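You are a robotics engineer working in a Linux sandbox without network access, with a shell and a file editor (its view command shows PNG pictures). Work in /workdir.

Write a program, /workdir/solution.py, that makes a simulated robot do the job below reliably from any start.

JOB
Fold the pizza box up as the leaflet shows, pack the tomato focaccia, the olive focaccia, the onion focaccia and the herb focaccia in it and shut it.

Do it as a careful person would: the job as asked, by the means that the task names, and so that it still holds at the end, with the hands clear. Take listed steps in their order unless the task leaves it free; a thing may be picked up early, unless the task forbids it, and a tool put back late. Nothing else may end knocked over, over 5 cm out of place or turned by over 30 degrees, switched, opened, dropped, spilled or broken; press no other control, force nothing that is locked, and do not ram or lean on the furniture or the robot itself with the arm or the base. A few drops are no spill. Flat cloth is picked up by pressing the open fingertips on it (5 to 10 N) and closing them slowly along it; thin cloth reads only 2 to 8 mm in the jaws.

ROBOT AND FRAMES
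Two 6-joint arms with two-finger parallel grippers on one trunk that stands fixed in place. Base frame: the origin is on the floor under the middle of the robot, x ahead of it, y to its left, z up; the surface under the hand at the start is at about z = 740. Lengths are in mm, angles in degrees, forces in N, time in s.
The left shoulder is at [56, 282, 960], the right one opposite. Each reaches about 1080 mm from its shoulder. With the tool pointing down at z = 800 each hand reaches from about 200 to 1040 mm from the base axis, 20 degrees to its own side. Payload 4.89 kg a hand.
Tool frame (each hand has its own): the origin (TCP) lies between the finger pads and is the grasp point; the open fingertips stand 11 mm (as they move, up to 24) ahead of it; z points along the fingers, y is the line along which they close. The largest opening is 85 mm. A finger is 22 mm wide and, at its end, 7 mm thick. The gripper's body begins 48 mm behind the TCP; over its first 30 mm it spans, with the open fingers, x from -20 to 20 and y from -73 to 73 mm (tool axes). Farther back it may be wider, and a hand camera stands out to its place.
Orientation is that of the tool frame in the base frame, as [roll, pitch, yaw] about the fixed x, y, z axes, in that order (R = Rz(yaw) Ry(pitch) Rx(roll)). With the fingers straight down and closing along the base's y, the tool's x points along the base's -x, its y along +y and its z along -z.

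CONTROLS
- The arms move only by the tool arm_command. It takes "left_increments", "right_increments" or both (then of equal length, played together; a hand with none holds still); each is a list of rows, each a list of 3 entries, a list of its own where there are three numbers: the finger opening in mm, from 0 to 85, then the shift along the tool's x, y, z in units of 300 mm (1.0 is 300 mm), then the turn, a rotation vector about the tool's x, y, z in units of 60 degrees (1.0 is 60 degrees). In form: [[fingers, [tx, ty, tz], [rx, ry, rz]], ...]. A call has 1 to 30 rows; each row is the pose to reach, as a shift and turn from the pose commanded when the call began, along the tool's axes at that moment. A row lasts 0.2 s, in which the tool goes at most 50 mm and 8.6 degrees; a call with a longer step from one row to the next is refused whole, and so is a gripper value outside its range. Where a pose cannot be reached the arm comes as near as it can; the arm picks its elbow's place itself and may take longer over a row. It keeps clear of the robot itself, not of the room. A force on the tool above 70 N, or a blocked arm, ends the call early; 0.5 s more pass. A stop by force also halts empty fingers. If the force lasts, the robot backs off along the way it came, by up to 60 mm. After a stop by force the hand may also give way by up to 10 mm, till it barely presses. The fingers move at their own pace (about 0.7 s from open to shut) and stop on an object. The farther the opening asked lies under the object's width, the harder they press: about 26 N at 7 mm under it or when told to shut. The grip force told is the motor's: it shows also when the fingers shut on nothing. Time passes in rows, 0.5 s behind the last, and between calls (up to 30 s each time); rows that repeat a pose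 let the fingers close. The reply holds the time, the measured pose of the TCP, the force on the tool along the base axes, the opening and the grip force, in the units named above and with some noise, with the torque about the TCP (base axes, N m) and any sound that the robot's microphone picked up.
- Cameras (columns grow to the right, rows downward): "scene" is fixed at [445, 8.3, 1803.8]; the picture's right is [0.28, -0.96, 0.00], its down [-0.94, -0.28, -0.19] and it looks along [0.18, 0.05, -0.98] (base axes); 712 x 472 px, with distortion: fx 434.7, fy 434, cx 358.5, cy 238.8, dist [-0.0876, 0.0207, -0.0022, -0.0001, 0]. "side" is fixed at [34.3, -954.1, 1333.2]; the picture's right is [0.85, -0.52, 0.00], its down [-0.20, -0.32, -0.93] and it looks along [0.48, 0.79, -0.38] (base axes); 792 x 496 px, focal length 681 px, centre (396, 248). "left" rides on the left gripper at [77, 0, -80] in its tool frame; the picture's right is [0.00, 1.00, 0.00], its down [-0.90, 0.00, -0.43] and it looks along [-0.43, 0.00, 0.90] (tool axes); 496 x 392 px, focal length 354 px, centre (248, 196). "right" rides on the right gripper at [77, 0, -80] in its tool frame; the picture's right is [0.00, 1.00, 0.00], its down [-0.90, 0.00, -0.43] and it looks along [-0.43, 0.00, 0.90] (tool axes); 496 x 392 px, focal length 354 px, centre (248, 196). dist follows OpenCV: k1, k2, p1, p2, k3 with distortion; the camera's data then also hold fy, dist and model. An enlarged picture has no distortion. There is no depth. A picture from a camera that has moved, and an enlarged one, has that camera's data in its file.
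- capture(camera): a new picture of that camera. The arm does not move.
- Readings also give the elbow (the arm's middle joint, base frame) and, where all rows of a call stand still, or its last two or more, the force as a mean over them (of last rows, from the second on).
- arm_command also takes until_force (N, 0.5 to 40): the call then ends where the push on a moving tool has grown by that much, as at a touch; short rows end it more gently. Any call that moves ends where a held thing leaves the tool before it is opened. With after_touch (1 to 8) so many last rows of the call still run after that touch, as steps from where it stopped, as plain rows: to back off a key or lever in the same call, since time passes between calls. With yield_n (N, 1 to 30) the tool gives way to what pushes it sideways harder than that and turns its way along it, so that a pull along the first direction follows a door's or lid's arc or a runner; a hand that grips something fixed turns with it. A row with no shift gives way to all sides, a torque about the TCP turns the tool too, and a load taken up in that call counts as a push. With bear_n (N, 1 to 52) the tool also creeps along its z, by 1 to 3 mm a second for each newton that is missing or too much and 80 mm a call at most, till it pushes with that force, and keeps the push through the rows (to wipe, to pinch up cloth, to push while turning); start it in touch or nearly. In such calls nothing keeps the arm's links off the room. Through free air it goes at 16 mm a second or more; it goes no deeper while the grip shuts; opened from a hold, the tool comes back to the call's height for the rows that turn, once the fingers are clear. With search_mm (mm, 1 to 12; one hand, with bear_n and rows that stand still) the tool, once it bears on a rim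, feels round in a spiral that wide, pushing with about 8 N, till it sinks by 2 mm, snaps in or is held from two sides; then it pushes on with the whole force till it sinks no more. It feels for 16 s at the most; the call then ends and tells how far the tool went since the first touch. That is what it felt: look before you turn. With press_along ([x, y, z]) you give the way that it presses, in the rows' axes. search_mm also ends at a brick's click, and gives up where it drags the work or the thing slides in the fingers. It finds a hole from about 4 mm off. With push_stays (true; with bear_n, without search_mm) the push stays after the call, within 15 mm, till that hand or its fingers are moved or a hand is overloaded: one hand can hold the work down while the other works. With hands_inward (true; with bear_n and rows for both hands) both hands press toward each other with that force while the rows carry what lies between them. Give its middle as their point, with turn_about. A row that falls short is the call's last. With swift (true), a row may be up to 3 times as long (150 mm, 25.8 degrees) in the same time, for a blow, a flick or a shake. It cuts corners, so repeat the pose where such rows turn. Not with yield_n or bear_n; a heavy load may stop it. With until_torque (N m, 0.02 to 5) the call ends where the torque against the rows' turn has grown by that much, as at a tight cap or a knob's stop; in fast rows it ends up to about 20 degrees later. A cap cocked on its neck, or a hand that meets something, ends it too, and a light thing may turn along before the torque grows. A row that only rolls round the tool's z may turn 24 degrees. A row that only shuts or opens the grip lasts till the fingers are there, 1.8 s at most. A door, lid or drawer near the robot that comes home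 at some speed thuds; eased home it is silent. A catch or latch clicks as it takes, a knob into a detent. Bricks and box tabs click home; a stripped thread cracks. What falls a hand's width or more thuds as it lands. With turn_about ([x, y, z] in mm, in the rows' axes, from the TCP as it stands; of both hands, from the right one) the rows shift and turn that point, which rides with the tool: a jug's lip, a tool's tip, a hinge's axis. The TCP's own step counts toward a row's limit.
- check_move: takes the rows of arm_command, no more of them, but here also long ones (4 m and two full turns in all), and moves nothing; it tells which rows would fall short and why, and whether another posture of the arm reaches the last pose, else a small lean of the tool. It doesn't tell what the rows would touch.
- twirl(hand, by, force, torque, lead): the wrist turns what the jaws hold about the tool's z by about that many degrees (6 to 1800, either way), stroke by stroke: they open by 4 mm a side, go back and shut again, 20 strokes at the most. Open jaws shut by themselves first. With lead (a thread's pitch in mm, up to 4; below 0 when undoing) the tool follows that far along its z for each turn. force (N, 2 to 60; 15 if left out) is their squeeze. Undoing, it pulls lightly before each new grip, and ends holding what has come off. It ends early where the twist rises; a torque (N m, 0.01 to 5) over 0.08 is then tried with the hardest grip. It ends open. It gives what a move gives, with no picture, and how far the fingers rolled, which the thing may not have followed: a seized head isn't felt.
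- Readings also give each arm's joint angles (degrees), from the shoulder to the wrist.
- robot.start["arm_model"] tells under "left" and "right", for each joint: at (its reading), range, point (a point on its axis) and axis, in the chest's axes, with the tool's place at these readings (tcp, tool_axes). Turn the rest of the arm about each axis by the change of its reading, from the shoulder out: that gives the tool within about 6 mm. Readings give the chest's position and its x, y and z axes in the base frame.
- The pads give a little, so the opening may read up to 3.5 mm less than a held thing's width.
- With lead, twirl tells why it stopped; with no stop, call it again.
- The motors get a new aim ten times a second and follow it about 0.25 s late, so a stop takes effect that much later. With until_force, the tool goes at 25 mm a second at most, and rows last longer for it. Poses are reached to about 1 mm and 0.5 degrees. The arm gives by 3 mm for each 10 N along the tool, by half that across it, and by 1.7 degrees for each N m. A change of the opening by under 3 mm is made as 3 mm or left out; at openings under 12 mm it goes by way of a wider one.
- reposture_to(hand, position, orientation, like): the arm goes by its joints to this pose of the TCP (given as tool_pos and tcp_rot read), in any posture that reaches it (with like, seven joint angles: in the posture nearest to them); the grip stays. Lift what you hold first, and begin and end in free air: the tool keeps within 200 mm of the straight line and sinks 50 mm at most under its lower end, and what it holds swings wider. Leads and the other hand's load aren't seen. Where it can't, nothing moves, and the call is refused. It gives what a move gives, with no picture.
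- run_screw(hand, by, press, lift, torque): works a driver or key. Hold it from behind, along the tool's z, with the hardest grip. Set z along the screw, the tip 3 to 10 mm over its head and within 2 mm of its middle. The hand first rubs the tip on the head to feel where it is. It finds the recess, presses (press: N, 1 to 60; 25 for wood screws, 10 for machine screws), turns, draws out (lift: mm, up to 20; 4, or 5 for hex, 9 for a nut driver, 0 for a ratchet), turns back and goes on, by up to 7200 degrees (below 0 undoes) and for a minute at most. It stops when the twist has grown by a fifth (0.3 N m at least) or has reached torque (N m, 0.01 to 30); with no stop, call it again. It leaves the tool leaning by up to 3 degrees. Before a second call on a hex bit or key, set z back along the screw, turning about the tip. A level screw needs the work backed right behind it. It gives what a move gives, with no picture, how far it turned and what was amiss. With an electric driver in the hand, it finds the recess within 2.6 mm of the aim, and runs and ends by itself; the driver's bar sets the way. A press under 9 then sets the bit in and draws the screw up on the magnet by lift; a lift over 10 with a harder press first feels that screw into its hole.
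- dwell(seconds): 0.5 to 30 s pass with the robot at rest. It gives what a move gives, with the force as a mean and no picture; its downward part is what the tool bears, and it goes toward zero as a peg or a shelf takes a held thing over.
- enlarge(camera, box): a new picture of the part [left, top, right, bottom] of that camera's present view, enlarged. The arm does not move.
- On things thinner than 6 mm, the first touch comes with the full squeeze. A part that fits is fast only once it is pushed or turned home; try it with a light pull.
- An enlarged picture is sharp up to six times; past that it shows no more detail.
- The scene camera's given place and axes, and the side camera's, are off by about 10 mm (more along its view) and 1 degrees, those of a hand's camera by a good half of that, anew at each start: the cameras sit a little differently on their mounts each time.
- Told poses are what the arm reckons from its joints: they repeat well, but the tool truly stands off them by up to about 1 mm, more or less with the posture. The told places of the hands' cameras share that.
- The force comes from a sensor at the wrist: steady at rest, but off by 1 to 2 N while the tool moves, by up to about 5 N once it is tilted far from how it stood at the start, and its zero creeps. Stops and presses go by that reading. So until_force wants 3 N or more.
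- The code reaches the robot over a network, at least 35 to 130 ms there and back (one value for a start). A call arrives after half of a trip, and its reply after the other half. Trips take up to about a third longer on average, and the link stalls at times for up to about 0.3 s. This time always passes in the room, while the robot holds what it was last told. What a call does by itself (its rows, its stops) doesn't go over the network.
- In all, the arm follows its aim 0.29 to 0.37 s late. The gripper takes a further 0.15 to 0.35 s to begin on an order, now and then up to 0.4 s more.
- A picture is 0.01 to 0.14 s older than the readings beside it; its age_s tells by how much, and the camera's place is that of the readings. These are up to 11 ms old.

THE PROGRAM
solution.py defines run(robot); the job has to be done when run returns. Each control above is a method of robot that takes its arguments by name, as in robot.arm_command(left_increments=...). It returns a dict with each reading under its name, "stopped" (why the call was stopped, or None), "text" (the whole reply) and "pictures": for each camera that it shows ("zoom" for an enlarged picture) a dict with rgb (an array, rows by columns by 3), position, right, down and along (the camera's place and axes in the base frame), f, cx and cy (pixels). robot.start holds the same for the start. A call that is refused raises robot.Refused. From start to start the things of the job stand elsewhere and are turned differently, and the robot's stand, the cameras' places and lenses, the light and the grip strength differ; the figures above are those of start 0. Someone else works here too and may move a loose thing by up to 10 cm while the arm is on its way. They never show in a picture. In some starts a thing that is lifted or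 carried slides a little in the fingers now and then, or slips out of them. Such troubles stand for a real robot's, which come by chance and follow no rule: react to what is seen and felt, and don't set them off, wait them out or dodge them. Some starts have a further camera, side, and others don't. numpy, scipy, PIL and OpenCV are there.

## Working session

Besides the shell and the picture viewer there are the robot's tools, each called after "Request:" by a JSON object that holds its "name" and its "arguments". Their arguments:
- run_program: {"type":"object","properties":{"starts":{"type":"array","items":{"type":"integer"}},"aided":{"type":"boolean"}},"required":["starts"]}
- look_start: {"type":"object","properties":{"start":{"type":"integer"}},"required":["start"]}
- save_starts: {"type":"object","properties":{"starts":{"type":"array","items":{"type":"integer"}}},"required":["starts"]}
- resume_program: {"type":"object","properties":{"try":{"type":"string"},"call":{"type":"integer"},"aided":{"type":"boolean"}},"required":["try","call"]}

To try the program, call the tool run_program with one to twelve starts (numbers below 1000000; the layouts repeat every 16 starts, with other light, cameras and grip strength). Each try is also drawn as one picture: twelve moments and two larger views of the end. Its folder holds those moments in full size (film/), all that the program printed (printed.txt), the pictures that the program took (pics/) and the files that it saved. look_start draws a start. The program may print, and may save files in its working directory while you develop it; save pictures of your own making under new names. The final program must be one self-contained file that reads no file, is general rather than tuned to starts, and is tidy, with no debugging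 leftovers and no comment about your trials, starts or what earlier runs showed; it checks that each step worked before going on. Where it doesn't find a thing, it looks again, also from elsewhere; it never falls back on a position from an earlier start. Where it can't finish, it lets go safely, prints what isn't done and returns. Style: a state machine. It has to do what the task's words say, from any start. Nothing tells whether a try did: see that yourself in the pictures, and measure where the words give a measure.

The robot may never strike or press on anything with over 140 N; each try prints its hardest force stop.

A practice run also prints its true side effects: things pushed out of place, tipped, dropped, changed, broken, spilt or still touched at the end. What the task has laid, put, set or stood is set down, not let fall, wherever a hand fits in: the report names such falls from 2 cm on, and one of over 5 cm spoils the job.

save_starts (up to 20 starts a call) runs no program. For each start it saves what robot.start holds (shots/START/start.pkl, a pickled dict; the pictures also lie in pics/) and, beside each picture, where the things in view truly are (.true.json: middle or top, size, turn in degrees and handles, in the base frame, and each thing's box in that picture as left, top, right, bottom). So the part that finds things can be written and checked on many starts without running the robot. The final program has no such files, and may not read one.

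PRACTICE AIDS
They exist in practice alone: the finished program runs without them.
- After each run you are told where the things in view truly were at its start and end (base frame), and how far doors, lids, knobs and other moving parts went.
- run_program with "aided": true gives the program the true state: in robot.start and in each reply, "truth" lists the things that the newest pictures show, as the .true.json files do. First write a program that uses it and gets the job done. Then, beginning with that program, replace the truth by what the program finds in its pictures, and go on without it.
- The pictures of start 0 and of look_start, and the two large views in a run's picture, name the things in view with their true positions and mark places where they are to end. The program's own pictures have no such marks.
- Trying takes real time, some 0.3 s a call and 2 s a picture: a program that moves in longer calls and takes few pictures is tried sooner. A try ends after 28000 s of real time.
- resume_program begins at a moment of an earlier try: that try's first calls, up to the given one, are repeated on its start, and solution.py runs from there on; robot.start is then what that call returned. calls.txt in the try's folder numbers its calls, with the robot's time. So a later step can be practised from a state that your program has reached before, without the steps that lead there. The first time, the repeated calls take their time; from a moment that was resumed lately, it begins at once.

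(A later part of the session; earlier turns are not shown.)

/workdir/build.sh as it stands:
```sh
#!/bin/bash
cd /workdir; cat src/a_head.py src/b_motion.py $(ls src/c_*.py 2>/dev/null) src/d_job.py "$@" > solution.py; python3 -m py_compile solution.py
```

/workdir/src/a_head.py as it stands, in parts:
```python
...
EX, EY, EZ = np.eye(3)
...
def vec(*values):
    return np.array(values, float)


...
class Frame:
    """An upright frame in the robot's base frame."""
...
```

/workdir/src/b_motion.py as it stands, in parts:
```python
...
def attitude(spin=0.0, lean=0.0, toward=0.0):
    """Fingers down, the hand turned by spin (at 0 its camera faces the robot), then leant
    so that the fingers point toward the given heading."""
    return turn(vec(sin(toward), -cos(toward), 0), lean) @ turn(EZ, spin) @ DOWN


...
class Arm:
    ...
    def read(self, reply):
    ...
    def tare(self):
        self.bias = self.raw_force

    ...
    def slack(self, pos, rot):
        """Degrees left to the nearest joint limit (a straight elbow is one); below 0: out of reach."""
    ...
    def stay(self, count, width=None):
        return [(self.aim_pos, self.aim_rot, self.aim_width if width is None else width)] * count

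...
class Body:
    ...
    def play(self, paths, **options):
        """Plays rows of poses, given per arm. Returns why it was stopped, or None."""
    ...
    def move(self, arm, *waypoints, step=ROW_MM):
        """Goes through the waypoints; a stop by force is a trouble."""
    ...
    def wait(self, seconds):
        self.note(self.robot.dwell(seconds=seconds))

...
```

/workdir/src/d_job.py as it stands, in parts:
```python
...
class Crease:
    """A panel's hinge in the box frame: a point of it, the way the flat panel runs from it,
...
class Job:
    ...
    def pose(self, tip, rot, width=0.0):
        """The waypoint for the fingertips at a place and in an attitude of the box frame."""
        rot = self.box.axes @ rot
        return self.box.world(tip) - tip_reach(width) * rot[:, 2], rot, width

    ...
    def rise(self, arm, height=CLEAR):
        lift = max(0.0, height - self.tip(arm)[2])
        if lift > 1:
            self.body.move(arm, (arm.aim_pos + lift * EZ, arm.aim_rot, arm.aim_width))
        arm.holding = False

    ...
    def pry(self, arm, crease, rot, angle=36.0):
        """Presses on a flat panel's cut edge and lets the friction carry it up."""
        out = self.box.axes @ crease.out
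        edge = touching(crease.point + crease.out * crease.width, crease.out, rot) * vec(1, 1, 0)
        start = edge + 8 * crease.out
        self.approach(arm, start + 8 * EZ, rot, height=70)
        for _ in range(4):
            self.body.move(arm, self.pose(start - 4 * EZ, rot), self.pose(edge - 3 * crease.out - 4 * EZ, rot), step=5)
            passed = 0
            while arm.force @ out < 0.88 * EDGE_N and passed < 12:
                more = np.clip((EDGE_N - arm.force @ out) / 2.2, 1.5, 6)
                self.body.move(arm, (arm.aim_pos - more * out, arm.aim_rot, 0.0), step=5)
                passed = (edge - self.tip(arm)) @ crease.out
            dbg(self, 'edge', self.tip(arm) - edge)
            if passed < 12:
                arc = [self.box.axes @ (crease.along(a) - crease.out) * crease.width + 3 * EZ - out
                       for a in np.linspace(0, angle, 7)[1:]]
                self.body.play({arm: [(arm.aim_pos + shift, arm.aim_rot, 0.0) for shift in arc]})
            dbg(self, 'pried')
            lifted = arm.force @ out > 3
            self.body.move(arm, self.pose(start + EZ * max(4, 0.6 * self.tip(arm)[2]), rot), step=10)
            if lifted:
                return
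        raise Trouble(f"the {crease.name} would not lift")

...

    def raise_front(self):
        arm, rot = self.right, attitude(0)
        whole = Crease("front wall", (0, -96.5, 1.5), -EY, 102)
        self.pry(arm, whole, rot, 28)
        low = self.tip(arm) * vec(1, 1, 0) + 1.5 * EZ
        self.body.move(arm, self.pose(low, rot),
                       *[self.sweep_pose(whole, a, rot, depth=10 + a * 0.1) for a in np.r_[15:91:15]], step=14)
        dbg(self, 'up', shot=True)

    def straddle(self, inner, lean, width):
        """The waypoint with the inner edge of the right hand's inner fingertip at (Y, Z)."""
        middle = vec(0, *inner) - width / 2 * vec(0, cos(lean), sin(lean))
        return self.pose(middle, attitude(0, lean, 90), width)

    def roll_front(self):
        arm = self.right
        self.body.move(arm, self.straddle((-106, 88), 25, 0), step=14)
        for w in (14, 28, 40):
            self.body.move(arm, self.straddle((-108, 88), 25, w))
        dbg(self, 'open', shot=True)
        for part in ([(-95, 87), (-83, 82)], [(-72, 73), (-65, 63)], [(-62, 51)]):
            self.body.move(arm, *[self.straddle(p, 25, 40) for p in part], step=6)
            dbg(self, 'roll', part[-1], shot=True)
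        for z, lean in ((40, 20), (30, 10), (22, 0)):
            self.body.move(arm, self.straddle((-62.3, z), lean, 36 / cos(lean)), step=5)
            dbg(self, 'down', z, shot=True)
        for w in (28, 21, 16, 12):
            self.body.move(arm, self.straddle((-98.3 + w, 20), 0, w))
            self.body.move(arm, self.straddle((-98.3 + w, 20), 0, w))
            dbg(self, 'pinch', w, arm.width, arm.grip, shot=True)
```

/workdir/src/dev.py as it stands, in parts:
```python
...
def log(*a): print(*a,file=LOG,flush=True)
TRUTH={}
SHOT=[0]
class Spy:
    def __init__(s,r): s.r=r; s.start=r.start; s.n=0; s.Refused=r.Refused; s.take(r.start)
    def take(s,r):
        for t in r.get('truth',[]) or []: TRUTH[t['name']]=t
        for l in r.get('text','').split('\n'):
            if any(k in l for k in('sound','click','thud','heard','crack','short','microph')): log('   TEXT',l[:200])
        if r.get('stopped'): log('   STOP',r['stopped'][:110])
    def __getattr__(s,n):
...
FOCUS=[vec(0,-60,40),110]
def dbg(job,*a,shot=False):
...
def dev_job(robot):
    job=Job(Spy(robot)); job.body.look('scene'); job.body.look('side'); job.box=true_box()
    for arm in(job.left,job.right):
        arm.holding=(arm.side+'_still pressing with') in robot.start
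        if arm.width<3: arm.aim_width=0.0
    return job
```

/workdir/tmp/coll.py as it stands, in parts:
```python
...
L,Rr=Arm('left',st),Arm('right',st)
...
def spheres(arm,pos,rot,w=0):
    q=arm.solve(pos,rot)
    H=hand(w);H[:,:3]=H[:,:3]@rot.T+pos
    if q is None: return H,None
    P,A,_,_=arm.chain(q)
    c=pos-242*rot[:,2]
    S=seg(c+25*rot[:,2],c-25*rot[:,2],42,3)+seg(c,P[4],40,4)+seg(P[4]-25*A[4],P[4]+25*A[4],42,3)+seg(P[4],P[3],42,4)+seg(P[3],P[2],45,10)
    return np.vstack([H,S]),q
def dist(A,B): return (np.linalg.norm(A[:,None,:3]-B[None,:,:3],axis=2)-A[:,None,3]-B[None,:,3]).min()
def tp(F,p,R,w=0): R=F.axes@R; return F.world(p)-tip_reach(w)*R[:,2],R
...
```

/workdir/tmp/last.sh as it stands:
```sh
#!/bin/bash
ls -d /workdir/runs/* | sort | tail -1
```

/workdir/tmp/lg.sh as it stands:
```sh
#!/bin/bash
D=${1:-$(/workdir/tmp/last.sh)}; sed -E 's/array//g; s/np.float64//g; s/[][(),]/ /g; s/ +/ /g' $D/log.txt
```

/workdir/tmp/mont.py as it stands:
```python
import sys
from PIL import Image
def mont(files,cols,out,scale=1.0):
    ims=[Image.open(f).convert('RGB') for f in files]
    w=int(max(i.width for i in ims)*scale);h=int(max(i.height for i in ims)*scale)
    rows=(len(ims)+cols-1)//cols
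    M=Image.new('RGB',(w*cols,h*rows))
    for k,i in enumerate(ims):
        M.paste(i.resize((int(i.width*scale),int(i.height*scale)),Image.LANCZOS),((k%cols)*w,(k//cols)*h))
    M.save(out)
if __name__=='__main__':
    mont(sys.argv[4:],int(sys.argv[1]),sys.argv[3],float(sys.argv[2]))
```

Request:
{"name": "resume_program", "arguments": {"try": "020_start0", "call": 115, "aided": true}}

```text
start 0: the program ran to its end; ended at 229 s after 76 calls; force stops 0; side effects: pizza carton is still touched; picture: runs/021_start0/film.png
truly, at the start (base frame, mm): pizza box middle [623.0, 130.0, 741.0], turned -4.0 degrees; tomato focaccia middle [816.0, -169.0, 760.0], turned 113.0 degrees; pizza box inside top [624.0, 132.0, 743.0], turned -4.0 degrees; olive focaccia middle [744.0, -205.0, 760.0], turned 107.0 degrees; onion focaccia middle [666.0, -225.0, 760.0], turned 113.0 degrees; herb focaccia middle [594.0, -261.0, 760.0], turned 107.0 degrees; pizza box right back ear middle [746.0, 243.0, 741.0], turned to 0.0 degrees (shut 90.0, open 0.0); pizza box back wall middle [631.0, 251.0, 741.0], turned to -0.0 degrees (shut 90.0, open 0.0); pizza box right lid wing middle [744.0, 362.0, 741.0], turned to 0.0 degrees (shut 90.0, open 0.0); pizza box lid middle [638.0, 366.0, 741.0], turned to 0.0 degrees (shut 90.0, open 0.0); pizza box right side middle [739.0, 123.0, 741.0], turned to 0.0 degrees (shut 90.0, open 0.0); pizza box left back ear middle [516.0, 257.0, 741.0], turned to 0.0 degrees (shut 90.0, open 0.0); pizza box left lid wing middle [533.0, 376.0, 741.0], turned to 0.0 degrees (shut 90.0, open 0.0); pizza box lid flap middle [645.0, 477.0, 741.0], turned to 0.0 degrees (shut 90.0, open 0.0); pizza box left side middle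 [508.0, 137.0, 741.0], turned to 0.0 degrees (shut 90.0, open 0.0); pizza box right front ear middle [731.0, 1.0, 741.0], turned to -0.0 degrees (shut 90.0, open 0.0)
truly, at the end (base frame, mm): pizza box middle [592.0, 131.0, 741.0], turned -2.0 degrees; tomato focaccia middle [816.0, -169.0, 760.0], turned 113.0 degrees; pizza box inside top [592.0, 133.0, 743.0], turned -2.0 degrees; olive focaccia middle [744.0, -205.0, 760.0], turned 107.0 degrees; onion focaccia middle [666.0, -225.0, 760.0], turned 113.0 degrees; herb focaccia middle [594.0, -261.0, 760.0], turned 107.0 degrees; pizza box front wall middle [588.0, 10.0, 742.0], turned to 0.0 degrees (shut 90.0, open 0.0); pizza box left front ear middle [521.0, 37.0, 771.0], turned to 83.6 degrees (shut 90.0, open 0.0); pizza box right front ear middle [656.0, 33.0, 771.0], turned to 84.3 degrees (shut 90.0, open 0.0); pizza box wall top middle [586.0, -17.0, 742.0], turned to 4.4 degrees (shut 90.0, open 0.0); pizza box back wall middle [597.0, 252.0, 741.0], turned to 0.0 degrees (shut 90.0, open 0.0); pizza box right back ear middle [666.0, 223.0, 771.0], turned to 86.6 degrees (shut 90.0, open 0.0); pizza box left back ear middle [526.0, 228.0, 770.0], turned to 88.5 degrees (shut 90.0, open 0.0); pizza box inner wall middle [585.0, -44.0, 743.0], turned to -1.1 degrees (shut 90.0, open 0.0); pizza box right side middle [689.0, 127.0, 765.0], turned to 78.0 degrees (shut 90.0, open 0.0); pizza box left side middle [496.0, 135.0, 765.0], turned to 79.2 degrees (shut 90.0, open 0.0)
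truly, parts that move: pizza box right back ear turns from 90 (shut) to 0 (open) degrees: 0 at the start, -8.6 to 147.7 on the way, 86.6 at the end; pizza box back wall turns from 90 (shut) to 0 (open) degrees: -0 at the start, -0 to -0 on the way, 0 at the end; pizza box right lid wing turns from 90 (shut) to 0 (open) degrees: 0 at the start, 0 to 0 on the way, 0 at the end; pizza box lid turns from 90 (shut) to 0 (open) degrees: 0 at the start, 0 to 0 on the way, -0 at the end; pizza box right side turns from 90 (shut) to 0 (open) degrees: 0 at the start, 0 to 138.7 on the way, 78 at the end; pizza box left back ear turns from 90 (shut) to 0 (open) degrees: 0 at the start, -0.5 to 149.2 on the way, 88.5 at the end; pizza box left lid wing turns from 90 (shut) to 0 (open) degrees: 0 at the start, 0 to 0 on the way, 0 at the end; pizza box lid flap turns from 90 (shut) to 0 (open) degrees: 0 at the start, 0 to 0 on the way, 0 at the end
```

```bash
cd /workdir && tmp/lg.sh; D=$(tmp/last.sh); tail -1 $D/calls.txt; python3 tmp/mont.py 4 0.45 tmp/m1.png $D/shot*.png
```

```text
#8 held | nB=88 nS=79 fS=78 fB=87 fF=84 nF=84 | | box 0. 0. 0.0
#15 edge 0.6 3.9 -0.2 | | R 0.6 -201.1 -0.2 F -1.4 -20.4 9.4 | box -0. 1. 0.0
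#18 pried | FW=12 WT=21 IW=14 | R 0.7 -184.3 47.3 F 1.4 -6.9 1.2 | box -0. 1. 0.0
#22 up | FW=0 WT=4 IW=-1 | R 0.1 -101.3 84.8 F 0.3 -0.1 -0.5 | box 1. 1. -0.6 shot 0
#29 open | | R 0.2 -125.6 79.9 F 0.3 0.2 0.2 | box 1. 1. -0.6 shot 1
#33 roll -83 82 | | R -0.2 -101.2 73.6 F 0.2 -0.6 0.4 | box 1. 1. -0.6 shot 2
#37 roll -65 63 | | R -0.4 -83.3 54.4 F -0.1 -0.1 0.5 | box 1. 1. -0.6 shot 3
#41 roll -62 51 | | R -0.3 -80.3 42.8 F 0.3 0. 0.2 | box 1. 1. -0.6 shot 4
#45 down 40 | | R -0.6 -80.4 34. F 0.1 -0.2 -0.2 | box 1. 1. -0.6 shot 5
#49 down 30 | | R 0.1 -80.4 27. F 0.1 0.1 0.1 | box 1. 1. -0.6 shot 6
#53 down 22 | | R 0.6 -80.2 22.2 F 0.2 0.2 0. | box 1. 1. -0.6 shot 7
#58 pinch 28 27.9 0.1 | | R -0.3 -84.5 19.7 F 0.5 0.2 -0.6 | box 1. 1. -0.6 shot 8
#63 pinch 21 20.7 0.1 | | R -0. -87.6 19.8 F 0.5 0.1 -0.3 | box 1. 1. -0.6 shot 9
#68 pinch 16 15.9 0.0 | | R -0.4 -90.6 20.5 F 0.1 0.2 -0.9 | box 1. 1. -0.6 shot 10
#73 pinch 12 12.0 0.0 | | R -0.2 -92.2 20.1 F 0.1 0.1 -0.5 | box 1. 1. -0.6 shot 11
191 229.4 s capture
```

View /workdir/tmp/m1.png

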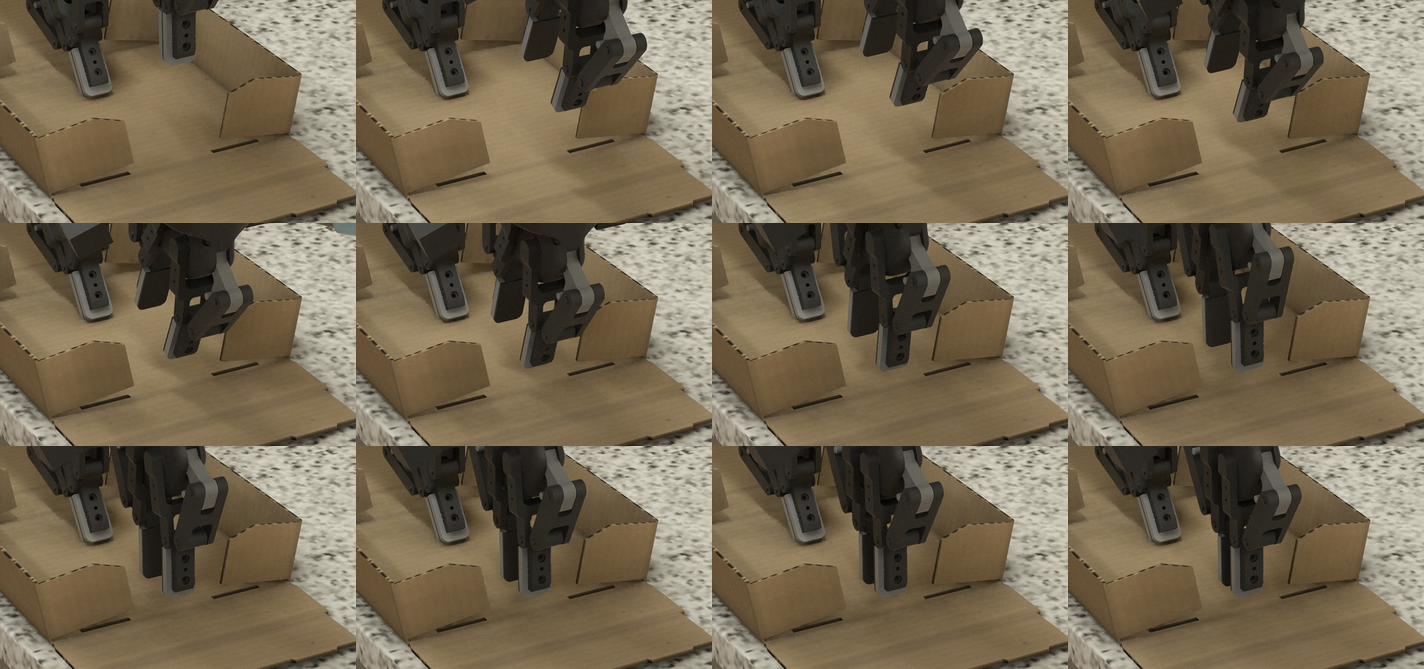

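```bash
cd /workdir && python3 - <<'E'
s=open('src/d_job.py').read()
i=s.index("    def raise_front"); j=s.index("    def straddle")
s=s[:i]+'''    def raise_front(self):
        arm, rot = self.right, attitude(0)
        whole = Crease("front wall", (0, -96.5, 1.5), -EY, 102)
        self.pry(arm, whole, rot, 72)
        dbg(self, 'up', shot=True)

'''+s[j:]
s=s.replace("for a in np.linspace(0, angle, 7)[1:]]","for a in np.linspace(0, angle, int(angle * crease.width / 290) + 1)[1:]]")
s=s.replace("lifted = arm.force @ out > 3","lifted = arm.force @ out > 2")
i=s.index("        self.body.move(arm, self.straddle((-106, 88)"); j=s.index("        for z, lean in ((40")
s=s[:i]+'''        self.body.move(arm, self.straddle((-205, 42), 25, 40), step=14)
        dbg(self, 'open', shot=True)
        for part in ([(-165, 50), (-135, 68)], [(-110, 78), (-95, 81), (-83, 78)], [(-72, 71), (-65, 62)], [(-62, 51)]):
            self.body.move(arm, *[self.straddle(p, 25, 40) for p in part], step=8)
            dbg(self, 'roll', part[-1], shot=True)
'''+s[j:]
s=s.replace("for w in (28, 21, 16, 12):","for w in (26, 18, 12):")
open('src/d_job.py','w').write(s)
E
cat > src/x.py <<'E'
def run(robot):
    job=dev_job(robot); b=job.body; FOCUS[:]=[vec(0,-90,45),85]
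    try:
        job.raise_front(); job.roll_front()
    except Trouble as e: log('TROUBLE',e)
E
./build.sh src/dev.py src/x.py
```

```text
(no output)
```

Request:
{"name": "resume_program", "arguments": {"try": "021_start0", "call": 125, "aided": true}}

```text
start 0: the program ran to its end; ended at 251 s after 84 calls; force stops 0; side effects: pizza carton is still touched; pizza carton front is still touched; pizza carton inner is still touched; picture: runs/022_start0/film.png
truly, at the start (base frame, mm): pizza box middle [623.0, 130.0, 741.0], turned -4.0 degrees; tomato focaccia middle [816.0, -169.0, 760.0], turned 113.0 degrees; pizza box inside top [624.0, 132.0, 743.0], turned -4.0 degrees; olive focaccia middle [744.0, -205.0, 760.0], turned 107.0 degrees; onion focaccia middle [666.0, -225.0, 760.0], turned 113.0 degrees; herb focaccia middle [594.0, -261.0, 760.0], turned 107.0 degrees; pizza box right back ear middle [746.0, 243.0, 741.0], turned to 0.0 degrees (shut 90.0, open 0.0); pizza box back wall middle [631.0, 251.0, 741.0], turned to -0.0 degrees (shut 90.0, open 0.0); pizza box right lid wing middle [744.0, 362.0, 741.0], turned to 0.0 degrees (shut 90.0, open 0.0); pizza box lid middle [638.0, 366.0, 741.0], turned to 0.0 degrees (shut 90.0, open 0.0); pizza box right side middle [739.0, 123.0, 741.0], turned to 0.0 degrees (shut 90.0, open 0.0); pizza box left back ear middle [516.0, 257.0, 741.0], turned to 0.0 degrees (shut 90.0, open 0.0); pizza box left lid wing middle [533.0, 376.0, 741.0], turned to 0.0 degrees (shut 90.0, open 0.0); pizza box lid flap middle [645.0, 477.0, 741.0], turned to 0.0 degrees (shut 90.0, open 0.0); pizza box left side middle [508.0, 137.0, 741.0], turned to 0.0 degrees (shut 90.0, open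 0.0); pizza box right front ear middle [731.0, 1.0, 741.0], turned to -0.0 degrees (shut 90.0, open 0.0)
truly, at the end (base frame, mm): pizza box middle [593.0, 131.0, 741.0], turned -2.0 degrees; tomato focaccia middle [816.0, -169.0, 760.0], turned 113.0 degrees; pizza box inside top [593.0, 133.0, 743.0], turned -2.0 degrees; olive focaccia middle [744.0, -205.0, 760.0], turned 107.0 degrees; onion focaccia middle [666.0, -225.0, 760.0], turned 113.0 degrees; herb focaccia middle [594.0, -261.0, 760.0], turned 107.0 degrees; pizza box wall top middle [589.0, 37.0, 789.0], turned to 93.0 degrees (shut 90.0, open 0.0); pizza box inner wall middle [589.0, 49.0, 767.0], turned to 67.4 degrees (shut 90.0, open 0.0); pizza box front wall middle [589.0, 34.0, 766.0], turned to 88.7 degrees (shut 90.0, open 0.0); pizza box left front ear middle [527.0, 40.0, 766.0], turned to 89.5 degrees (shut 90.0, open 0.0); pizza box right front ear middle [651.0, 35.0, 766.0], turned to 89.5 degrees (shut 90.0, open 0.0); pizza box back wall middle [597.0, 252.0, 741.0], turned to 0.0 degrees (shut 90.0, open 0.0); pizza box right back ear middle [661.0, 223.0, 765.0], turned to 86.6 degrees (shut 90.0, open 0.0); pizza box left back ear middle [532.0, 228.0, 765.0], turned to 88.5 degrees (shut 90.0, open 0.0); pizza box right side middle [684.0, 128.0, 766.0], turned to 89.9 degrees (shut 90.0, open 0.0); pizza box left side middle [501.0, 135.0, 766.0], turned to 89.9 degrees (shut 90.0, open 0.0)
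truly, parts that move: pizza box right back ear turns from 90 (shut) to 0 (open) degrees: 0 at the start, 0 to 86.7 on the way, 86.6 at the end; pizza box back wall turns from 90 (shut) to 0 (open) degrees: -0 at the start, -0 to -0 on the way, 0 at the end; pizza box right lid wing turns from 90 (shut) to 0 (open) degrees: 0 at the start, 0 to 0 on the way, 0 at the end; pizza box lid turns from 90 (shut) to 0 (open) degrees: 0 at the start, 0 to 0 on the way, 0 at the end; pizza box right side turns from 90 (shut) to 0 (open) degrees: 0 at the start, 0 to 91.7 on the way, 89.9 at the end; pizza box left back ear turns from 90 (shut) to 0 (open) degrees: 0 at the start, 0 to 88.5 on the way, 88.5 at the end; pizza box left lid wing turns from 90 (shut) to 0 (open) degrees: 0 at the start, 0 to 0 on the way, 0 at the end; pizza box lid flap turns from 90 (shut) to 0 (open) degrees: 0 at the start, 0 to 0 on the way, 0 at the end
```

```bash
cd /workdir && tmp/lg.sh; D=$(tmp/last.sh); tail -1 $D/calls.txt; python3 tmp/mont.py 4 0.45 tmp/m1.png $D/shot*.png
```

```text
#9 edge 1. 3.9 -0.2 | fB=87 nB=88 fS=78 nS=79 fF=84 nF=84 | R 1. -201.1 -0.2 F -1.4 -20. 9.3 | box -0. 1. 0.0
#12 pried | WT=4 IW=-2 | R 0.3 -122.8 95.6 F -0.2 -0.3 -1. | box 1. 1. 0.0
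#18 edge 1. 4. -0.4 | | R 1. -201. -0.4 F -1.1 -21. 9.5 | box 0.9 2. -0.6
#21 pried | FW=66 WT=16 IW=7 | R -0.1 -122.8 96. F -0.3 -1.6 -1.1 | box 0.9 2. -0.6
#28 edge 0.6 18.1 0.5 | FW=-0 WT=65 IW=16 | R 0.6 -186.9 0.5 F -1.9 -5.3 11.3 | box 0.9 2. -0.6
#30 pried | | R 0.6 -186.9 0.5 F -1.9 -5.3 11.3 | box 0.9 2. -0.6
#33 up | FW=12 WT=32 IW=5 | R -0.4 -212.8 4.1 F -0.5 0.5 -0.7 | box 0.9 2. -0.6 shot 0
#37 open | | R -0. -223.6 33.4 F 0.2 0.4 -0.6 | box 0.9 2. -0.6 shot 1
#41 roll -135 68 | FW=27 WT=58 IW=11 | R -0.2 -153.8 60. F 1. -2.3 2.1 | box 0.9 2. -0.6 shot 2
#45 roll -83 78 | nF=85 FW=70 WT=56 | R -0.5 -101.6 69.7 F 1.1 -2.6 1.5 | box 0.9 2. -0.6 shot 3
#49 roll -65 62 | fS=80 nS=80 fF=98 nF=96 FW=84 WT=63 IW=15 | R -0.4 -82.5 55.6 F 0.4 -1.9 5. | box 0.9 2. -0.6 shot 4
#53 roll -62 51 | fS=84 nS=85 fF=104 nF=102 FW=88 WT=71 IW=17 | R -0.2 -78.7 45.9 F 0.3 0.2 7.5 | box 0.9 2. -0.6 shot 5
 STOP stopped in row 2 right hand : the held thing left the tool; the commanded pose is now the measured one
#58 down 40 | fS=91 nS=91 fF=100 nF=96 FW=88 WT=91 IW=15 | R -0.3 -79.6 36.7 F -0.7 1. 5. | box 0.9 2. -0.6 shot 6
#62 down 30 | fF=98 nF=95 WT=88 IW=27 | R 0.1 -78.8 35.2 F -2.6 0.9 15.7 | box 0.9 2. -0.6 shot 7
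#66 down 22 | fS=90 fF=90 nF=90 WT=97 IW=37 | R -0. -80. 24.1 F 0.8 1. 3.1 | box 1.9 2.1 -0.6 shot 8
#71 pinch 26 27.3 2.5 | IW=50 | R -0.3 -84.2 21.3 F -0.4 2.8 1.8 | box 1.9 2.1 -0.6 shot 9
#76 pinch 18 20.1 6.6 | IW=62 | R -0. -87.3 21. F -0.3 7.9 -0.5 | box 1.9 2.1 -0.6 shot 10
#81 pinch 12 19.2 23.3 | nS=90 WT=93 IW=67 | R -0.3 -88.1 20.9 F 0.6 12.7 -0.9 | box 2. 1.1 -0.6 shot 11
209 250.6 s capture
```

View /workdir/tmp/m1.png

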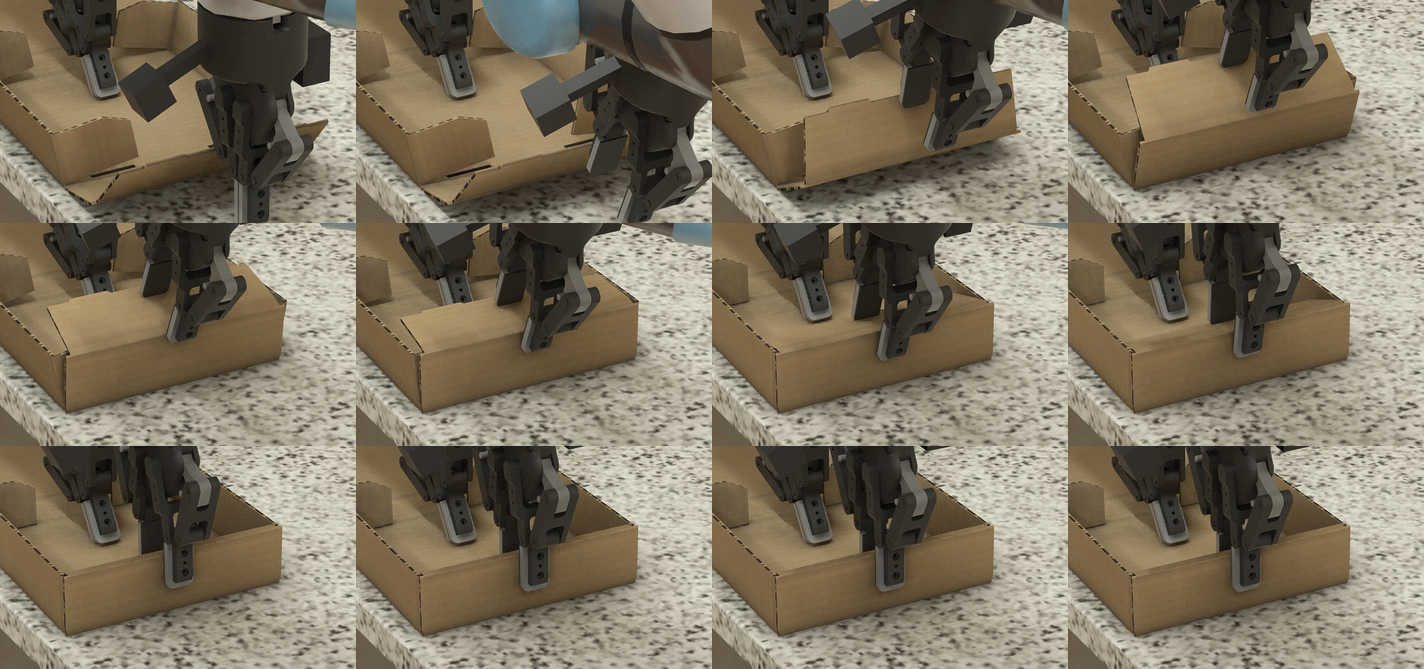

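```bash
cd /workdir && cat > src/x.py <<'E'
def run(robot):
    job=dev_job(robot); b=job.body; FOCUS[:]=[vec(0,-90,45),85]; arm=job.right; arm.aim_width=12
    try:
        b.move(arm,job.straddle((-98.3+27,20),0,27)); b.move(arm,job.straddle((-98.3+27,20),0,27)); dbg(job,'open',arm.width,arm.grip)
        b.move(arm,job.straddle((-98.3+27,8),0,27),step=5); dbg(job,'low',arm.width,arm.grip)
        b.play({arm:arm.stay(6,14)}); dbg(job,'14',arm.width,arm.grip)
        b.play({arm:arm.stay(6,0)}); dbg(job,'0',arm.width,arm.grip)
        for i in range(4):
            b.move(arm,(arm.aim_pos-3*EY,arm.aim_rot,0)); b.play({arm:arm.stay(2)}); dbg(job,'pull',arm.width,arm.grip)
            if arm.width<12: break
        b.play({arm:arm.stay(6,30)}); dbg(job,'open',arm.width,arm.grip)
        job.rise(arm); dbg(job,'up',shot=True)
    except Trouble as e: log('TROUBLE',e)
E
./build.sh src/dev.py src/x.py
```

```text
(no output)
```

Request:
{"name": "resume_program", "arguments": {"try": "022_start0", "call": 209, "aided": true}}

```text
start 0: the program ran to its end; ended at 270 s after 28 calls; force stops 0; side effects: pizza carton is still touched; picture: runs/023_start0/film.png
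truly, at the start (base frame, mm): pizza box middle [623.0, 130.0, 741.0], turned -4.0 degrees; tomato focaccia middle [816.0, -169.0, 760.0], turned 113.0 degrees; pizza box inside top [624.0, 132.0, 743.0], turned -4.0 degrees; olive focaccia middle [744.0, -205.0, 760.0], turned 107.0 degrees; onion focaccia middle [666.0, -225.0, 760.0], turned 113.0 degrees; herb focaccia middle [594.0, -261.0, 760.0], turned 107.0 degrees; pizza box right back ear middle [746.0, 243.0, 741.0], turned to 0.0 degrees (shut 90.0, open 0.0); pizza box back wall middle [631.0, 251.0, 741.0], turned to -0.0 degrees (shut 90.0, open 0.0); pizza box right lid wing middle [744.0, 362.0, 741.0], turned to 0.0 degrees (shut 90.0, open 0.0); pizza box lid middle [638.0, 366.0, 741.0], turned to 0.0 degrees (shut 90.0, open 0.0); pizza box right side middle [739.0, 123.0, 741.0], turned to 0.0 degrees (shut 90.0, open 0.0); pizza box left back ear middle [516.0, 257.0, 741.0], turned to 0.0 degrees (shut 90.0, open 0.0); pizza box left lid wing middle [533.0, 376.0, 741.0], turned to 0.0 degrees (shut 90.0, open 0.0); pizza box lid flap middle [645.0, 477.0, 741.0], turned to 0.0 degrees (shut 90.0, open 0.0); pizza box left side middle [508.0, 137.0, 741.0], turned to 0.0 degrees (shut 90.0, open 0.0); pizza box right front ear middle [731.0, 1.0, 741.0], turned to -0.0 degrees (shut 90.0, open 0.0)
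truly, at the end (base frame, mm): pizza box middle [593.0, 131.0, 741.0], turned -2.0 degrees; tomato focaccia middle [816.0, -169.0, 760.0], turned 113.0 degrees; pizza box inside top [593.0, 133.0, 743.0], turned -2.0 degrees; olive focaccia middle [744.0, -205.0, 760.0], turned 107.0 degrees; onion focaccia middle [666.0, -225.0, 760.0], turned 113.0 degrees; herb focaccia middle [594.0, -261.0, 760.0], turned 107.0 degrees; pizza box back wall middle [598.0, 252.0, 741.0], turned to 0.0 degrees (shut 90.0, open 0.0); pizza box right back ear middle [662.0, 223.0, 766.0], turned to 86.6 degrees (shut 90.0, open 0.0); pizza box left back ear middle [531.0, 228.0, 766.0], turned to 88.5 degrees (shut 90.0, open 0.0); pizza box wall top middle [589.0, 38.0, 790.0], turned to 76.1 degrees (shut 90.0, open 0.0); pizza box right side middle [685.0, 128.0, 766.0], turned to 88.5 degrees (shut 90.0, open 0.0); pizza box left side middle [501.0, 135.0, 766.0], turned to 88.5 degrees (shut 90.0, open 0.0); pizza box inner wall middle [589.0, 42.0, 768.0], turned to 102.8 degrees (shut 90.0, open 0.0); pizza box front wall middle [589.0, 35.0, 766.0], turned to 89.6 degrees (shut 90.0, open 0.0); pizza box right front ear middle [652.0, 35.0, 766.0], turned to 89.6 degrees (shut 90.0, open 0.0); pizza box left front ear middle [526.0, 40.0, 766.0], turned to 89.6 degrees (shut 90.0, open 0.0)
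truly, parts that move: pizza box right back ear turns from 90 (shut) to 0 (open) degrees: 0 at the start, 0 to 86.7 on the way, 86.6 at the end; pizza box back wall turns from 90 (shut) to 0 (open) degrees: -0 at the start, -0 to -0 on the way, 0 at the end; pizza box right lid wing turns from 90 (shut) to 0 (open) degrees: 0 at the start, 0 to 0 on the way, 0 at the end; pizza box lid turns from 90 (shut) to 0 (open) degrees: 0 at the start, 0 to 0 on the way, 0 at the end; pizza box right side turns from 90 (shut) to 0 (open) degrees: 0 at the start, 0 to 91.7 on the way, 88.5 at the end; pizza box left back ear turns from 90 (shut) to 0 (open) degrees: 0 at the start, 0 to 88.5 on the way, 88.5 at the end; pizza box left lid wing turns from 90 (shut) to 0 (open) degrees: 0 at the start, 0 to 0 on the way, 0 at the end; pizza box lid flap turns from 90 (shut) to 0 (open) degrees: 0 at the start, 0 to 0 on the way, 0 at the end
```

```bash
cd /workdir && tmp/lg.sh; D=$(tmp/last.sh); tail -1 $D/calls.txt
```

```text
#6 open 27.6 0.9 | WT=94 IW=62 FW=88 nF=90 fF=90 fB=87 nB=88 fS=90 nS=90 | R 0.3 -89.9 19.7 F 0. 2.1 1.4 | box 0. 0. 0.0
#9 low 27.9 1.9 | WT=95 IW=64 | R 0.5 -89.1 10.1 F 0.3 3.9 4.4 | box 0. 0. 0.0
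#12 14 18.9 14.2 | WT=78 IW=89 FW=89 fS=89 nS=89 | R 0.5 -89.4 9.9 F -2.1 0.5 6.5 | box 0. 0. 0.0
#15 0 13.2 17.8 | WT=68 IW=107 FW=90 fF=91 | R 0.5 -91.5 9.9 F -0.3 -6. 8.1 | box 0. 0. 0.0
#19 pull 9.3 26.2 | WT=71 IW=109 fF=90 | R 0.7 -93.7 9.9 F -0.5 -0.9 4.8 | box 0. 0. 0.0
#22 open 30.3 0.1 | WT=75 IW=104 FW=90 | R 0.7 -93.8 10.6 F 0. 0. -0.4 | box 0. 0. 0.0
#25 up | WT=76 IW=103 | | box 0. 0. 0.0 shot 0
237 269.5 s capture
```

View /workdir/runs/023_start0/shot00.png

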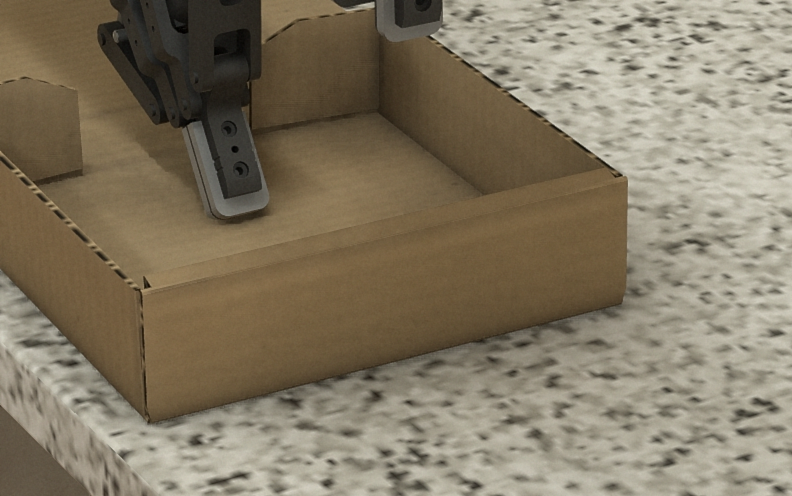

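```bash
cd /workdir && cat runs/023_start0/calls.txt | tail -30; cat runs/023_start0/printed.txt | head
```

```text
208 250.4 s capture
209 250.6 s capture
210 250.7 s capture
211 250.8 s capture
212 252.4 s arm_command
213 253.4 s arm_command
214 253.5 s capture
215 253.6 s capture
216 253.7 s capture
217 253.8 s capture
218 255.2 s arm_command
219 255.3 s capture
220 255.4 s capture
221 258.4 s arm_command
222 258.5 s capture
223 258.6 s capture
224 261.0 s arm_command
225 261.1 s capture
226 261.2 s capture
227 262.8 s arm_command
228 264.0 s arm_command
229 264.1 s capture
230 264.2 s capture
231 267.4 s arm_command
232 267.5 s capture
233 267.6 s capture
234 269.0 s arm_command
235 269.1 s enlarge
236 269.4 s capture
237 269.5 s capture
```

```bash
cd /workdir && python3 - <<'E'
s=open('src/dev.py').read()
s=s.replace("        if r.get('stopped')","""        for k,v in r.items():
            if k not in KNOWN and not any(x in k for x in('tool_pos','tcp_rot','ft_','width','gripper_force','joint','elbow','still pressing')): log('   KEY',k,str(v)[:150])
        if r.get('stopped')""").replace("SHOT=[0]","SHOT=[0]\nKNOWN={'stopped','text','t','chest position','chest axes','taken','truth','pictures','arm_model'}")
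open('src/dev.py','w').write(s)
E
cat > src/x.py <<'E'
def run(robot):
    job=dev_job(robot); b=job.body; FOCUS[:]=[vec(0,-90,45),85]; arm=job.right; arm.aim_width=12
    try:
        b.move(arm,job.straddle((-98.3+27,8),0,27),step=5)
        b.play({arm:arm.stay(6,14)}); dbg(job,'14',arm.width,arm.grip)
        b.play({arm:arm.stay(6,0)}); log(b.reply['text']); dbg(job,'0',arm.width,arm.grip)
        b.move(arm,(arm.aim_pos-3*EY,arm.aim_rot,0)); b.play({arm:arm.stay(2)}); dbg(job,'pull',arm.width,arm.grip)
        b.play({arm:arm.stay(6,30)}); dbg(job,'open',arm.width,arm.grip)
        job.rise(arm,70)
        b.move(arm,job.pose(vec(0,-93,58),attitude(),0)); b.play({arm:arm.stay(3)}); arm.tare()
        for z in(50,47,44,41,38):
            b.move(arm,job.pose(vec(0,-93,z),attitude(),0),step=3); dbg(job,'press',z)
        job.rise(arm,70); dbg(job,'up'); b.wait(10); dbg(job,'later')
    except Trouble as e: log('TROUBLE',e)
E
./build.sh src/dev.py src/x.py
```

```text
(no output)
```

Request:
{"name": "resume_program", "arguments": {"try": "022_start0", "call": 209, "aided": true}}

```text
start 0: the program ran to its end; ended at 286 s after 42 calls; force stops 0; side effects: pizza carton is still touched; picture: runs/024_start0/film.png
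truly, at the start (base frame, mm): pizza box middle [623.0, 130.0, 741.0], turned -4.0 degrees; tomato focaccia middle [816.0, -169.0, 760.0], turned 113.0 degrees; pizza box inside top [624.0, 132.0, 743.0], turned -4.0 degrees; olive focaccia middle [744.0, -205.0, 760.0], turned 107.0 degrees; onion focaccia middle [666.0, -225.0, 760.0], turned 113.0 degrees; herb focaccia middle [594.0, -261.0, 760.0], turned 107.0 degrees; pizza box right back ear middle [746.0, 243.0, 741.0], turned to 0.0 degrees (shut 90.0, open 0.0); pizza box back wall middle [631.0, 251.0, 741.0], turned to -0.0 degrees (shut 90.0, open 0.0); pizza box right lid wing middle [744.0, 362.0, 741.0], turned to 0.0 degrees (shut 90.0, open 0.0); pizza box lid middle [638.0, 366.0, 741.0], turned to 0.0 degrees (shut 90.0, open 0.0); pizza box right side middle [739.0, 123.0, 741.0], turned to 0.0 degrees (shut 90.0, open 0.0); pizza box left back ear middle [516.0, 257.0, 741.0], turned to 0.0 degrees (shut 90.0, open 0.0); pizza box left lid wing middle [533.0, 376.0, 741.0], turned to 0.0 degrees (shut 90.0, open 0.0); pizza box lid flap middle [645.0, 477.0, 741.0], turned to 0.0 degrees (shut 90.0, open 0.0); pizza box left side middle [508.0, 137.0, 741.0], turned to 0.0 degrees (shut 90.0, open 0.0); pizza box right front ear middle [731.0, 1.0, 741.0], turned to -0.0 degrees (shut 90.0, open 0.0)
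truly, at the end (base frame, mm): pizza box middle [593.0, 131.0, 741.0], turned -2.0 degrees; tomato focaccia middle [816.0, -169.0, 760.0], turned 113.0 degrees; pizza box inside top [593.0, 133.0, 743.0], turned -2.0 degrees; olive focaccia middle [744.0, -205.0, 760.0], turned 107.0 degrees; onion focaccia middle [666.0, -225.0, 760.0], turned 113.0 degrees; herb focaccia middle [594.0, -261.0, 760.0], turned 107.0 degrees; pizza box wall top middle [589.0, 38.0, 790.0], turned to 87.9 degrees (shut 90.0, open 0.0); pizza box inner wall middle [589.0, 42.0, 766.0], turned to 91.3 degrees (shut 90.0, open 0.0); pizza box front wall middle [589.0, 35.0, 766.0], turned to 89.4 degrees (shut 90.0, open 0.0); pizza box back wall middle [598.0, 252.0, 741.0], turned to 0.0 degrees (shut 90.0, open 0.0); pizza box right back ear middle [662.0, 223.0, 766.0], turned to 86.6 degrees (shut 90.0, open 0.0); pizza box left back ear middle [532.0, 228.0, 766.0], turned to 88.5 degrees (shut 90.0, open 0.0); pizza box right side middle [685.0, 128.0, 766.0], turned to 89.1 degrees (shut 90.0, open 0.0); pizza box left side middle [501.0, 135.0, 766.0], turned to 89.1 degrees (shut 90.0, open 0.0); pizza box lid middle [602.0, 367.0, 741.0], turned to -0.0 degrees (shut 90.0, open 0.0); pizza box right lid wing middle [708.0, 366.0, 742.0], turned to 0.0 degrees (shut 90.0, open 0.0)
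truly, parts that move: pizza box right back ear turns from 90 (shut) to 0 (open) degrees: 0 at the start, 0 to 86.6 on the way, 86.6 at the end; pizza box back wall turns from 90 (shut) to 0 (open) degrees: -0 at the start, -0 to -0 on the way, 0 at the end; pizza box right lid wing turns from 90 (shut) to 0 (open) degrees: 0 at the start, 0 to 0 on the way, 0 at the end; pizza box lid turns from 90 (shut) to 0 (open) degrees: 0 at the start, 0 to 0 on the way, -0 at the end; pizza box right side turns from 90 (shut) to 0 (open) degrees: 0 at the start, 0 to 89.9 on the way, 89.1 at the end; pizza box left back ear turns from 90 (shut) to 0 (open) degrees: 0 at the start, 0 to 88.5 on the way, 88.5 at the end; pizza box left lid wing turns from 90 (shut) to 0 (open) degrees: 0 at the start, 0 to 0 on the way, 0 at the end; pizza box lid flap turns from 90 (shut) to 0 (open) degrees: 0 at the start, 0 to 0 on the way, 0 at the end
```

```bash
cd /workdir && tmp/lg.sh | cut -c1-200; D=$(tmp/last.sh); tail -1 $D/calls.txt
```

```text
 KEY right_mean force -0.46 2.17 5.08 
#6 14 19.2 13.4 | WT=78 IW=90 FW=90 fB=87 nB=88 fS=89 nS=89 | R 0.1 -89.1 9.1 F -1.2 0.4 5.1 | box 0. 0. 0.0
 KEY right_mean force -2.52 -6.35 6.48 
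t: 257.6
left_tool_pos: 595.3 175.3 763.6 
left_tcp_rot: -144.9 0.4 178.3 
left_ft_force: 0.1 0.9 43.0 
left_mean force: 0.11 0.6 43.23 
left_still pressing with: 45
left_ft_torque: -0.08 0.46 -0.17 
left_width: 0.0
left_gripper_force: 20.4
left_joint angles: -3.1 34.8 0.0 116.2 147.9 54.9 -5.9 
left_elbow: 303.1 426.0 1309.2 
right_tool_pos: 589.6 38.0 773.2 
right_tcp_rot: -178.7 -0.4 177.7 
right_ft_force: -1.8 -11.4 6.8 
right_mean force: -2.52 -6.35 6.48 
right_ft_torque: -0.01 0.12 0.04 
right_width: 9.3
right_gripper_force: 23.1
right_joint angles: 30.1 43.6 0.0 86.3 128.8 90.9 32.4 
right_elbow: 310.0 -267.1 1267.8 
right joints allow a turn about the tool's z of: 140.0 -200.0 
chest position: -0.8 -0.5 960.0 
chest axes: 1.0 0.0 0.001 0.0 1.0 0.0005 -0.001 -0.0005 1.0 
#9 0 9.3 23.1 | WT=71 IW=109 FW=90 | R 0.2 -93.6 9.2 F -1.3 -11.5 6.8 | box 0. 0. 0.0
 KEY right_mean force -3.03 -1.56 6.33 
#13 pull 9.3 22.7 | | R 0.2 -93.6 9.2 F -2.9 -1.5 5.8 | box 0. 0. 0.0
 KEY right_mean force -0.16 0.49 -0.08 
#16 open 30.3 0.1 | WT=76 IW=103 FW=90 | R 0.2 -93.6 9.9 F 0.4 0.3 -0.4 | box 0. 0. 0.0
 KEY right_mean force -0.11 0.38 -0.1 
#22 press 50 | WT=80 IW=99 | R 0.3 -92.4 51.6 F -0.8 -0.7 2.9 | box 0. 0. 0.0
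 TEXT heard: click click
 KEY heard click click
#25 press 47 | | R 0.4 -92.4 51.4 F -3.8 -0.5 9.4 | box 0. 0. 0.0
#28 press 44 | WT=81 | R 0.3 -91.9 51.2 F -3.1 -0.8 15.2 | box 0. 0. 0.0
#31 press 41 | WT=84 IW=95 FW=90 | R 0.4 -91.4 50.6 F -4.4 -1.3 21.2 | box 0. 0. 0.0
#34 press 38 | WT=88 IW=92 | R 0.5 -91.1 50.2 F -5.2 -1.5 25.3 | box 0. 0. 0.0
#37 up | FW=89 | R 0.5 -92.7 57.9 F 0.7 -0.4 -0.7 | box 0. 0. 0.0
 KEY right_mean force 0.19 -0.08 -0.73 
#40 later | | R 0. -92.9 57.5 F 0.9 -0.4 -1. | box 0. 0. 0.0
251 286.3 s capture
```

```bash
cd /workdir && sed -i "s/'still pressing'))/'still pressing','mean force','joints allow'))/" src/dev.py && cat > tmp/c2.py <<'E'
exec(open('/workdir/tmp/coll.py').read().split("if __name__")[0])
import json,glob
for s in range(16):
    T={}
    for f in glob.glob(f'/workdir/shots/{s}/pics/*.true.json'):
        for t in json.load(open(f))['things']: T[t['name']]=t
    b=T['pizza box']; fo=np.array([T[n+' focaccia']['centre'][:2] for n in('tomato','olive','onion','herb') if n+' focaccia' in T])
    print(s,b['centre'][:2],b['yaw'],fo.tolist(),[T[n+' focaccia']['yaw'] for n in('tomato',)])
for c in [(590,130),(750,120),(750,220)]:
    F=Frame((*c,740),0)
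    for name,HR in dict(a=attitude(0,35,90),b=attitude(-20,35,70),c=attitude(-20,40,70),d=attitude(0,42,90)).items():
        A,q=spheres(Rr,*tp(F,(0,205,3),HR))
        o=[]
        for p,R in [((-146,207,0),attitude()),((-50,265,15),attitude()),((146,207,0),attitude()),((50,265,15),attitude()),((0,382,0),attitude()),((0,290,10),attitude()),((0,290,10),attitude(90))]:
            B,q2=spheres(L,*tp(F,p,R))
            o.append((round(dist(A,B)),round(L.slack(*tp(F,p,R)))))
        print(c,name,round(Rr.slack(*tp(F,(0,205,3),HR))),o)
E
python3 tmp/c2.py
```

```text
0 [623.0, 130.0] -4.0 [[816.0, -169.0], [744.0, -205.0], [666.0, -225.0], [594.0, -261.0]] [113.0]
1 [621.0, 51.0] 12.0 [[831.0, -122.0], [860.0, -196.0], [874.0, -276.0], [903.0, -351.0]] [-161.0]
2 [837.0, 134.0] 15.0 [[765.0, -355.0], [795.0, -280.0], [840.0, -214.0], [871.0, -139.0]] [-25.0]
3 [750.0, 148.0] 5.0 [[744.0, -224.0], [824.0, -218.0], [904.0, -229.0], [984.0, -223.0]] [-89.0]
4 [764.0, 229.0] 1.0 [[983.0, -279.0], [923.0, -226.0], [874.0, -161.0], [814.0, -108.0]] [46.0]
5 [792.0, 42.0] -5.0 [[918.0, -383.0], [954.0, -311.0], [1004.0, -248.0], [1040.0, -177.0]] [-30.0]
6 [627.0, 121.0] -3.0 [[767.0, -153.0], [787.0, -231.0], [792.0, -311.0], [812.0, -389.0]] [-168.0]
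7 [773.0, 162.0] -11.0 [[780.0, -275.0], [853.0, -308.0], [918.0, -355.0], [991.0, -389.0]] [-117.0]
8 [797.0, -2.0] -12.0 [[930.0, -487.0], [902.0, -411.0], [889.0, -332.0], [861.0, -257.0]] [18.0]
9 [741.0, 265.0] -7.0 [[837.0, -354.0], [788.0, -290.0], [753.0, -218.0], [704.0, -154.0]] [35.0]
10 [800.0, 233.0] 7.0 [[999.0, -326.0], [978.0, -249.0], [973.0, -169.0], [951.0, -91.0]] [13.0]
11 [822.0, 68.0] 14.0 [[964.0, -252.0], [884.0, -247.0], [806.0, -226.0], [726.0, -221.0]] [84.0]
12 [752.0, 133.0] -4.0 [[800.0, -509.0], [799.0, -429.0], [814.0, -350.0], [814.0, -270.0]] [-2.0]
13 [802.0, 164.0] 0.0 [[747.0, -171.0], [827.0, -175.0], [905.0, -196.0], [985.0, -200.0]] [-96.0]
14 [823.0, 194.0] 16.0 [[895.0, -360.0], [863.0, -286.0], [846.0, -208.0], [814.0, -134.0]] [21.0]
15 [835.0, 98.0] -2.0 [[944.0, -401.0], [932.0, -322.0], [936.0, -242.0], [925.0, -162.0]] [6.0]
(590, 130) a 48 [(30, 11), (15, 25), (28, 60), (15, 42), (112, 34), (19, 33), (-1, 33)]
(590, 130) b 50 [(6, 11), (12, 25), (32, 60), (18, 42), (108, 34), (16, 33), (-2, 33)]
(590, 130) c 49 [(6, 11), (13, 25), (37, 60), (25, 42), (116, 34), (24, 33), (3, 33)]
(590, 130) d 48 [(33, 11), (21, 25), (32, 60), (21, 42), (122, 34), (31, 33), (6, 33)]
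(750, 120) a 4 [(30, 37), (15, 53), (28, 39), (15, 65), (112, 63), (19, 62), (-1, 62)]
(750, 120) b 20 [(6, 37), (12, 53), (32, 39), (18, 65), (108, 63), (16, 62), (-2, 62)]
(750, 120) c 25 [(6, 37), (13, 53), (37, 39), (25, 65), (116, 63), (24, 62), (3, 62)]
(750, 120) d 13 [(33, 37), (21, 53), (32, 39), (21, 65), (122, 63), (31, 62), (6, 62)]
(750, 220) a -1 [(30, 35), (15, 53), (28, 40), (15, 64), (112, 67), (19, 63), (-1, 63)]
(750, 220) b -1 [(6, 35), (12, 53), (32, 40), (18, 64), (108, 67), (16, 63), (-2, 63)]
(750, 220) c -1 [(6, 35), (13, 53), (37, 40), (25, 64), (116, 67), (24, 63), (3, 63)]
(750, 220) d -1 [(33, 35), (21, 53), (32, 40), (21, 64), (122, 67), (31, 63), (6, 63)]
```

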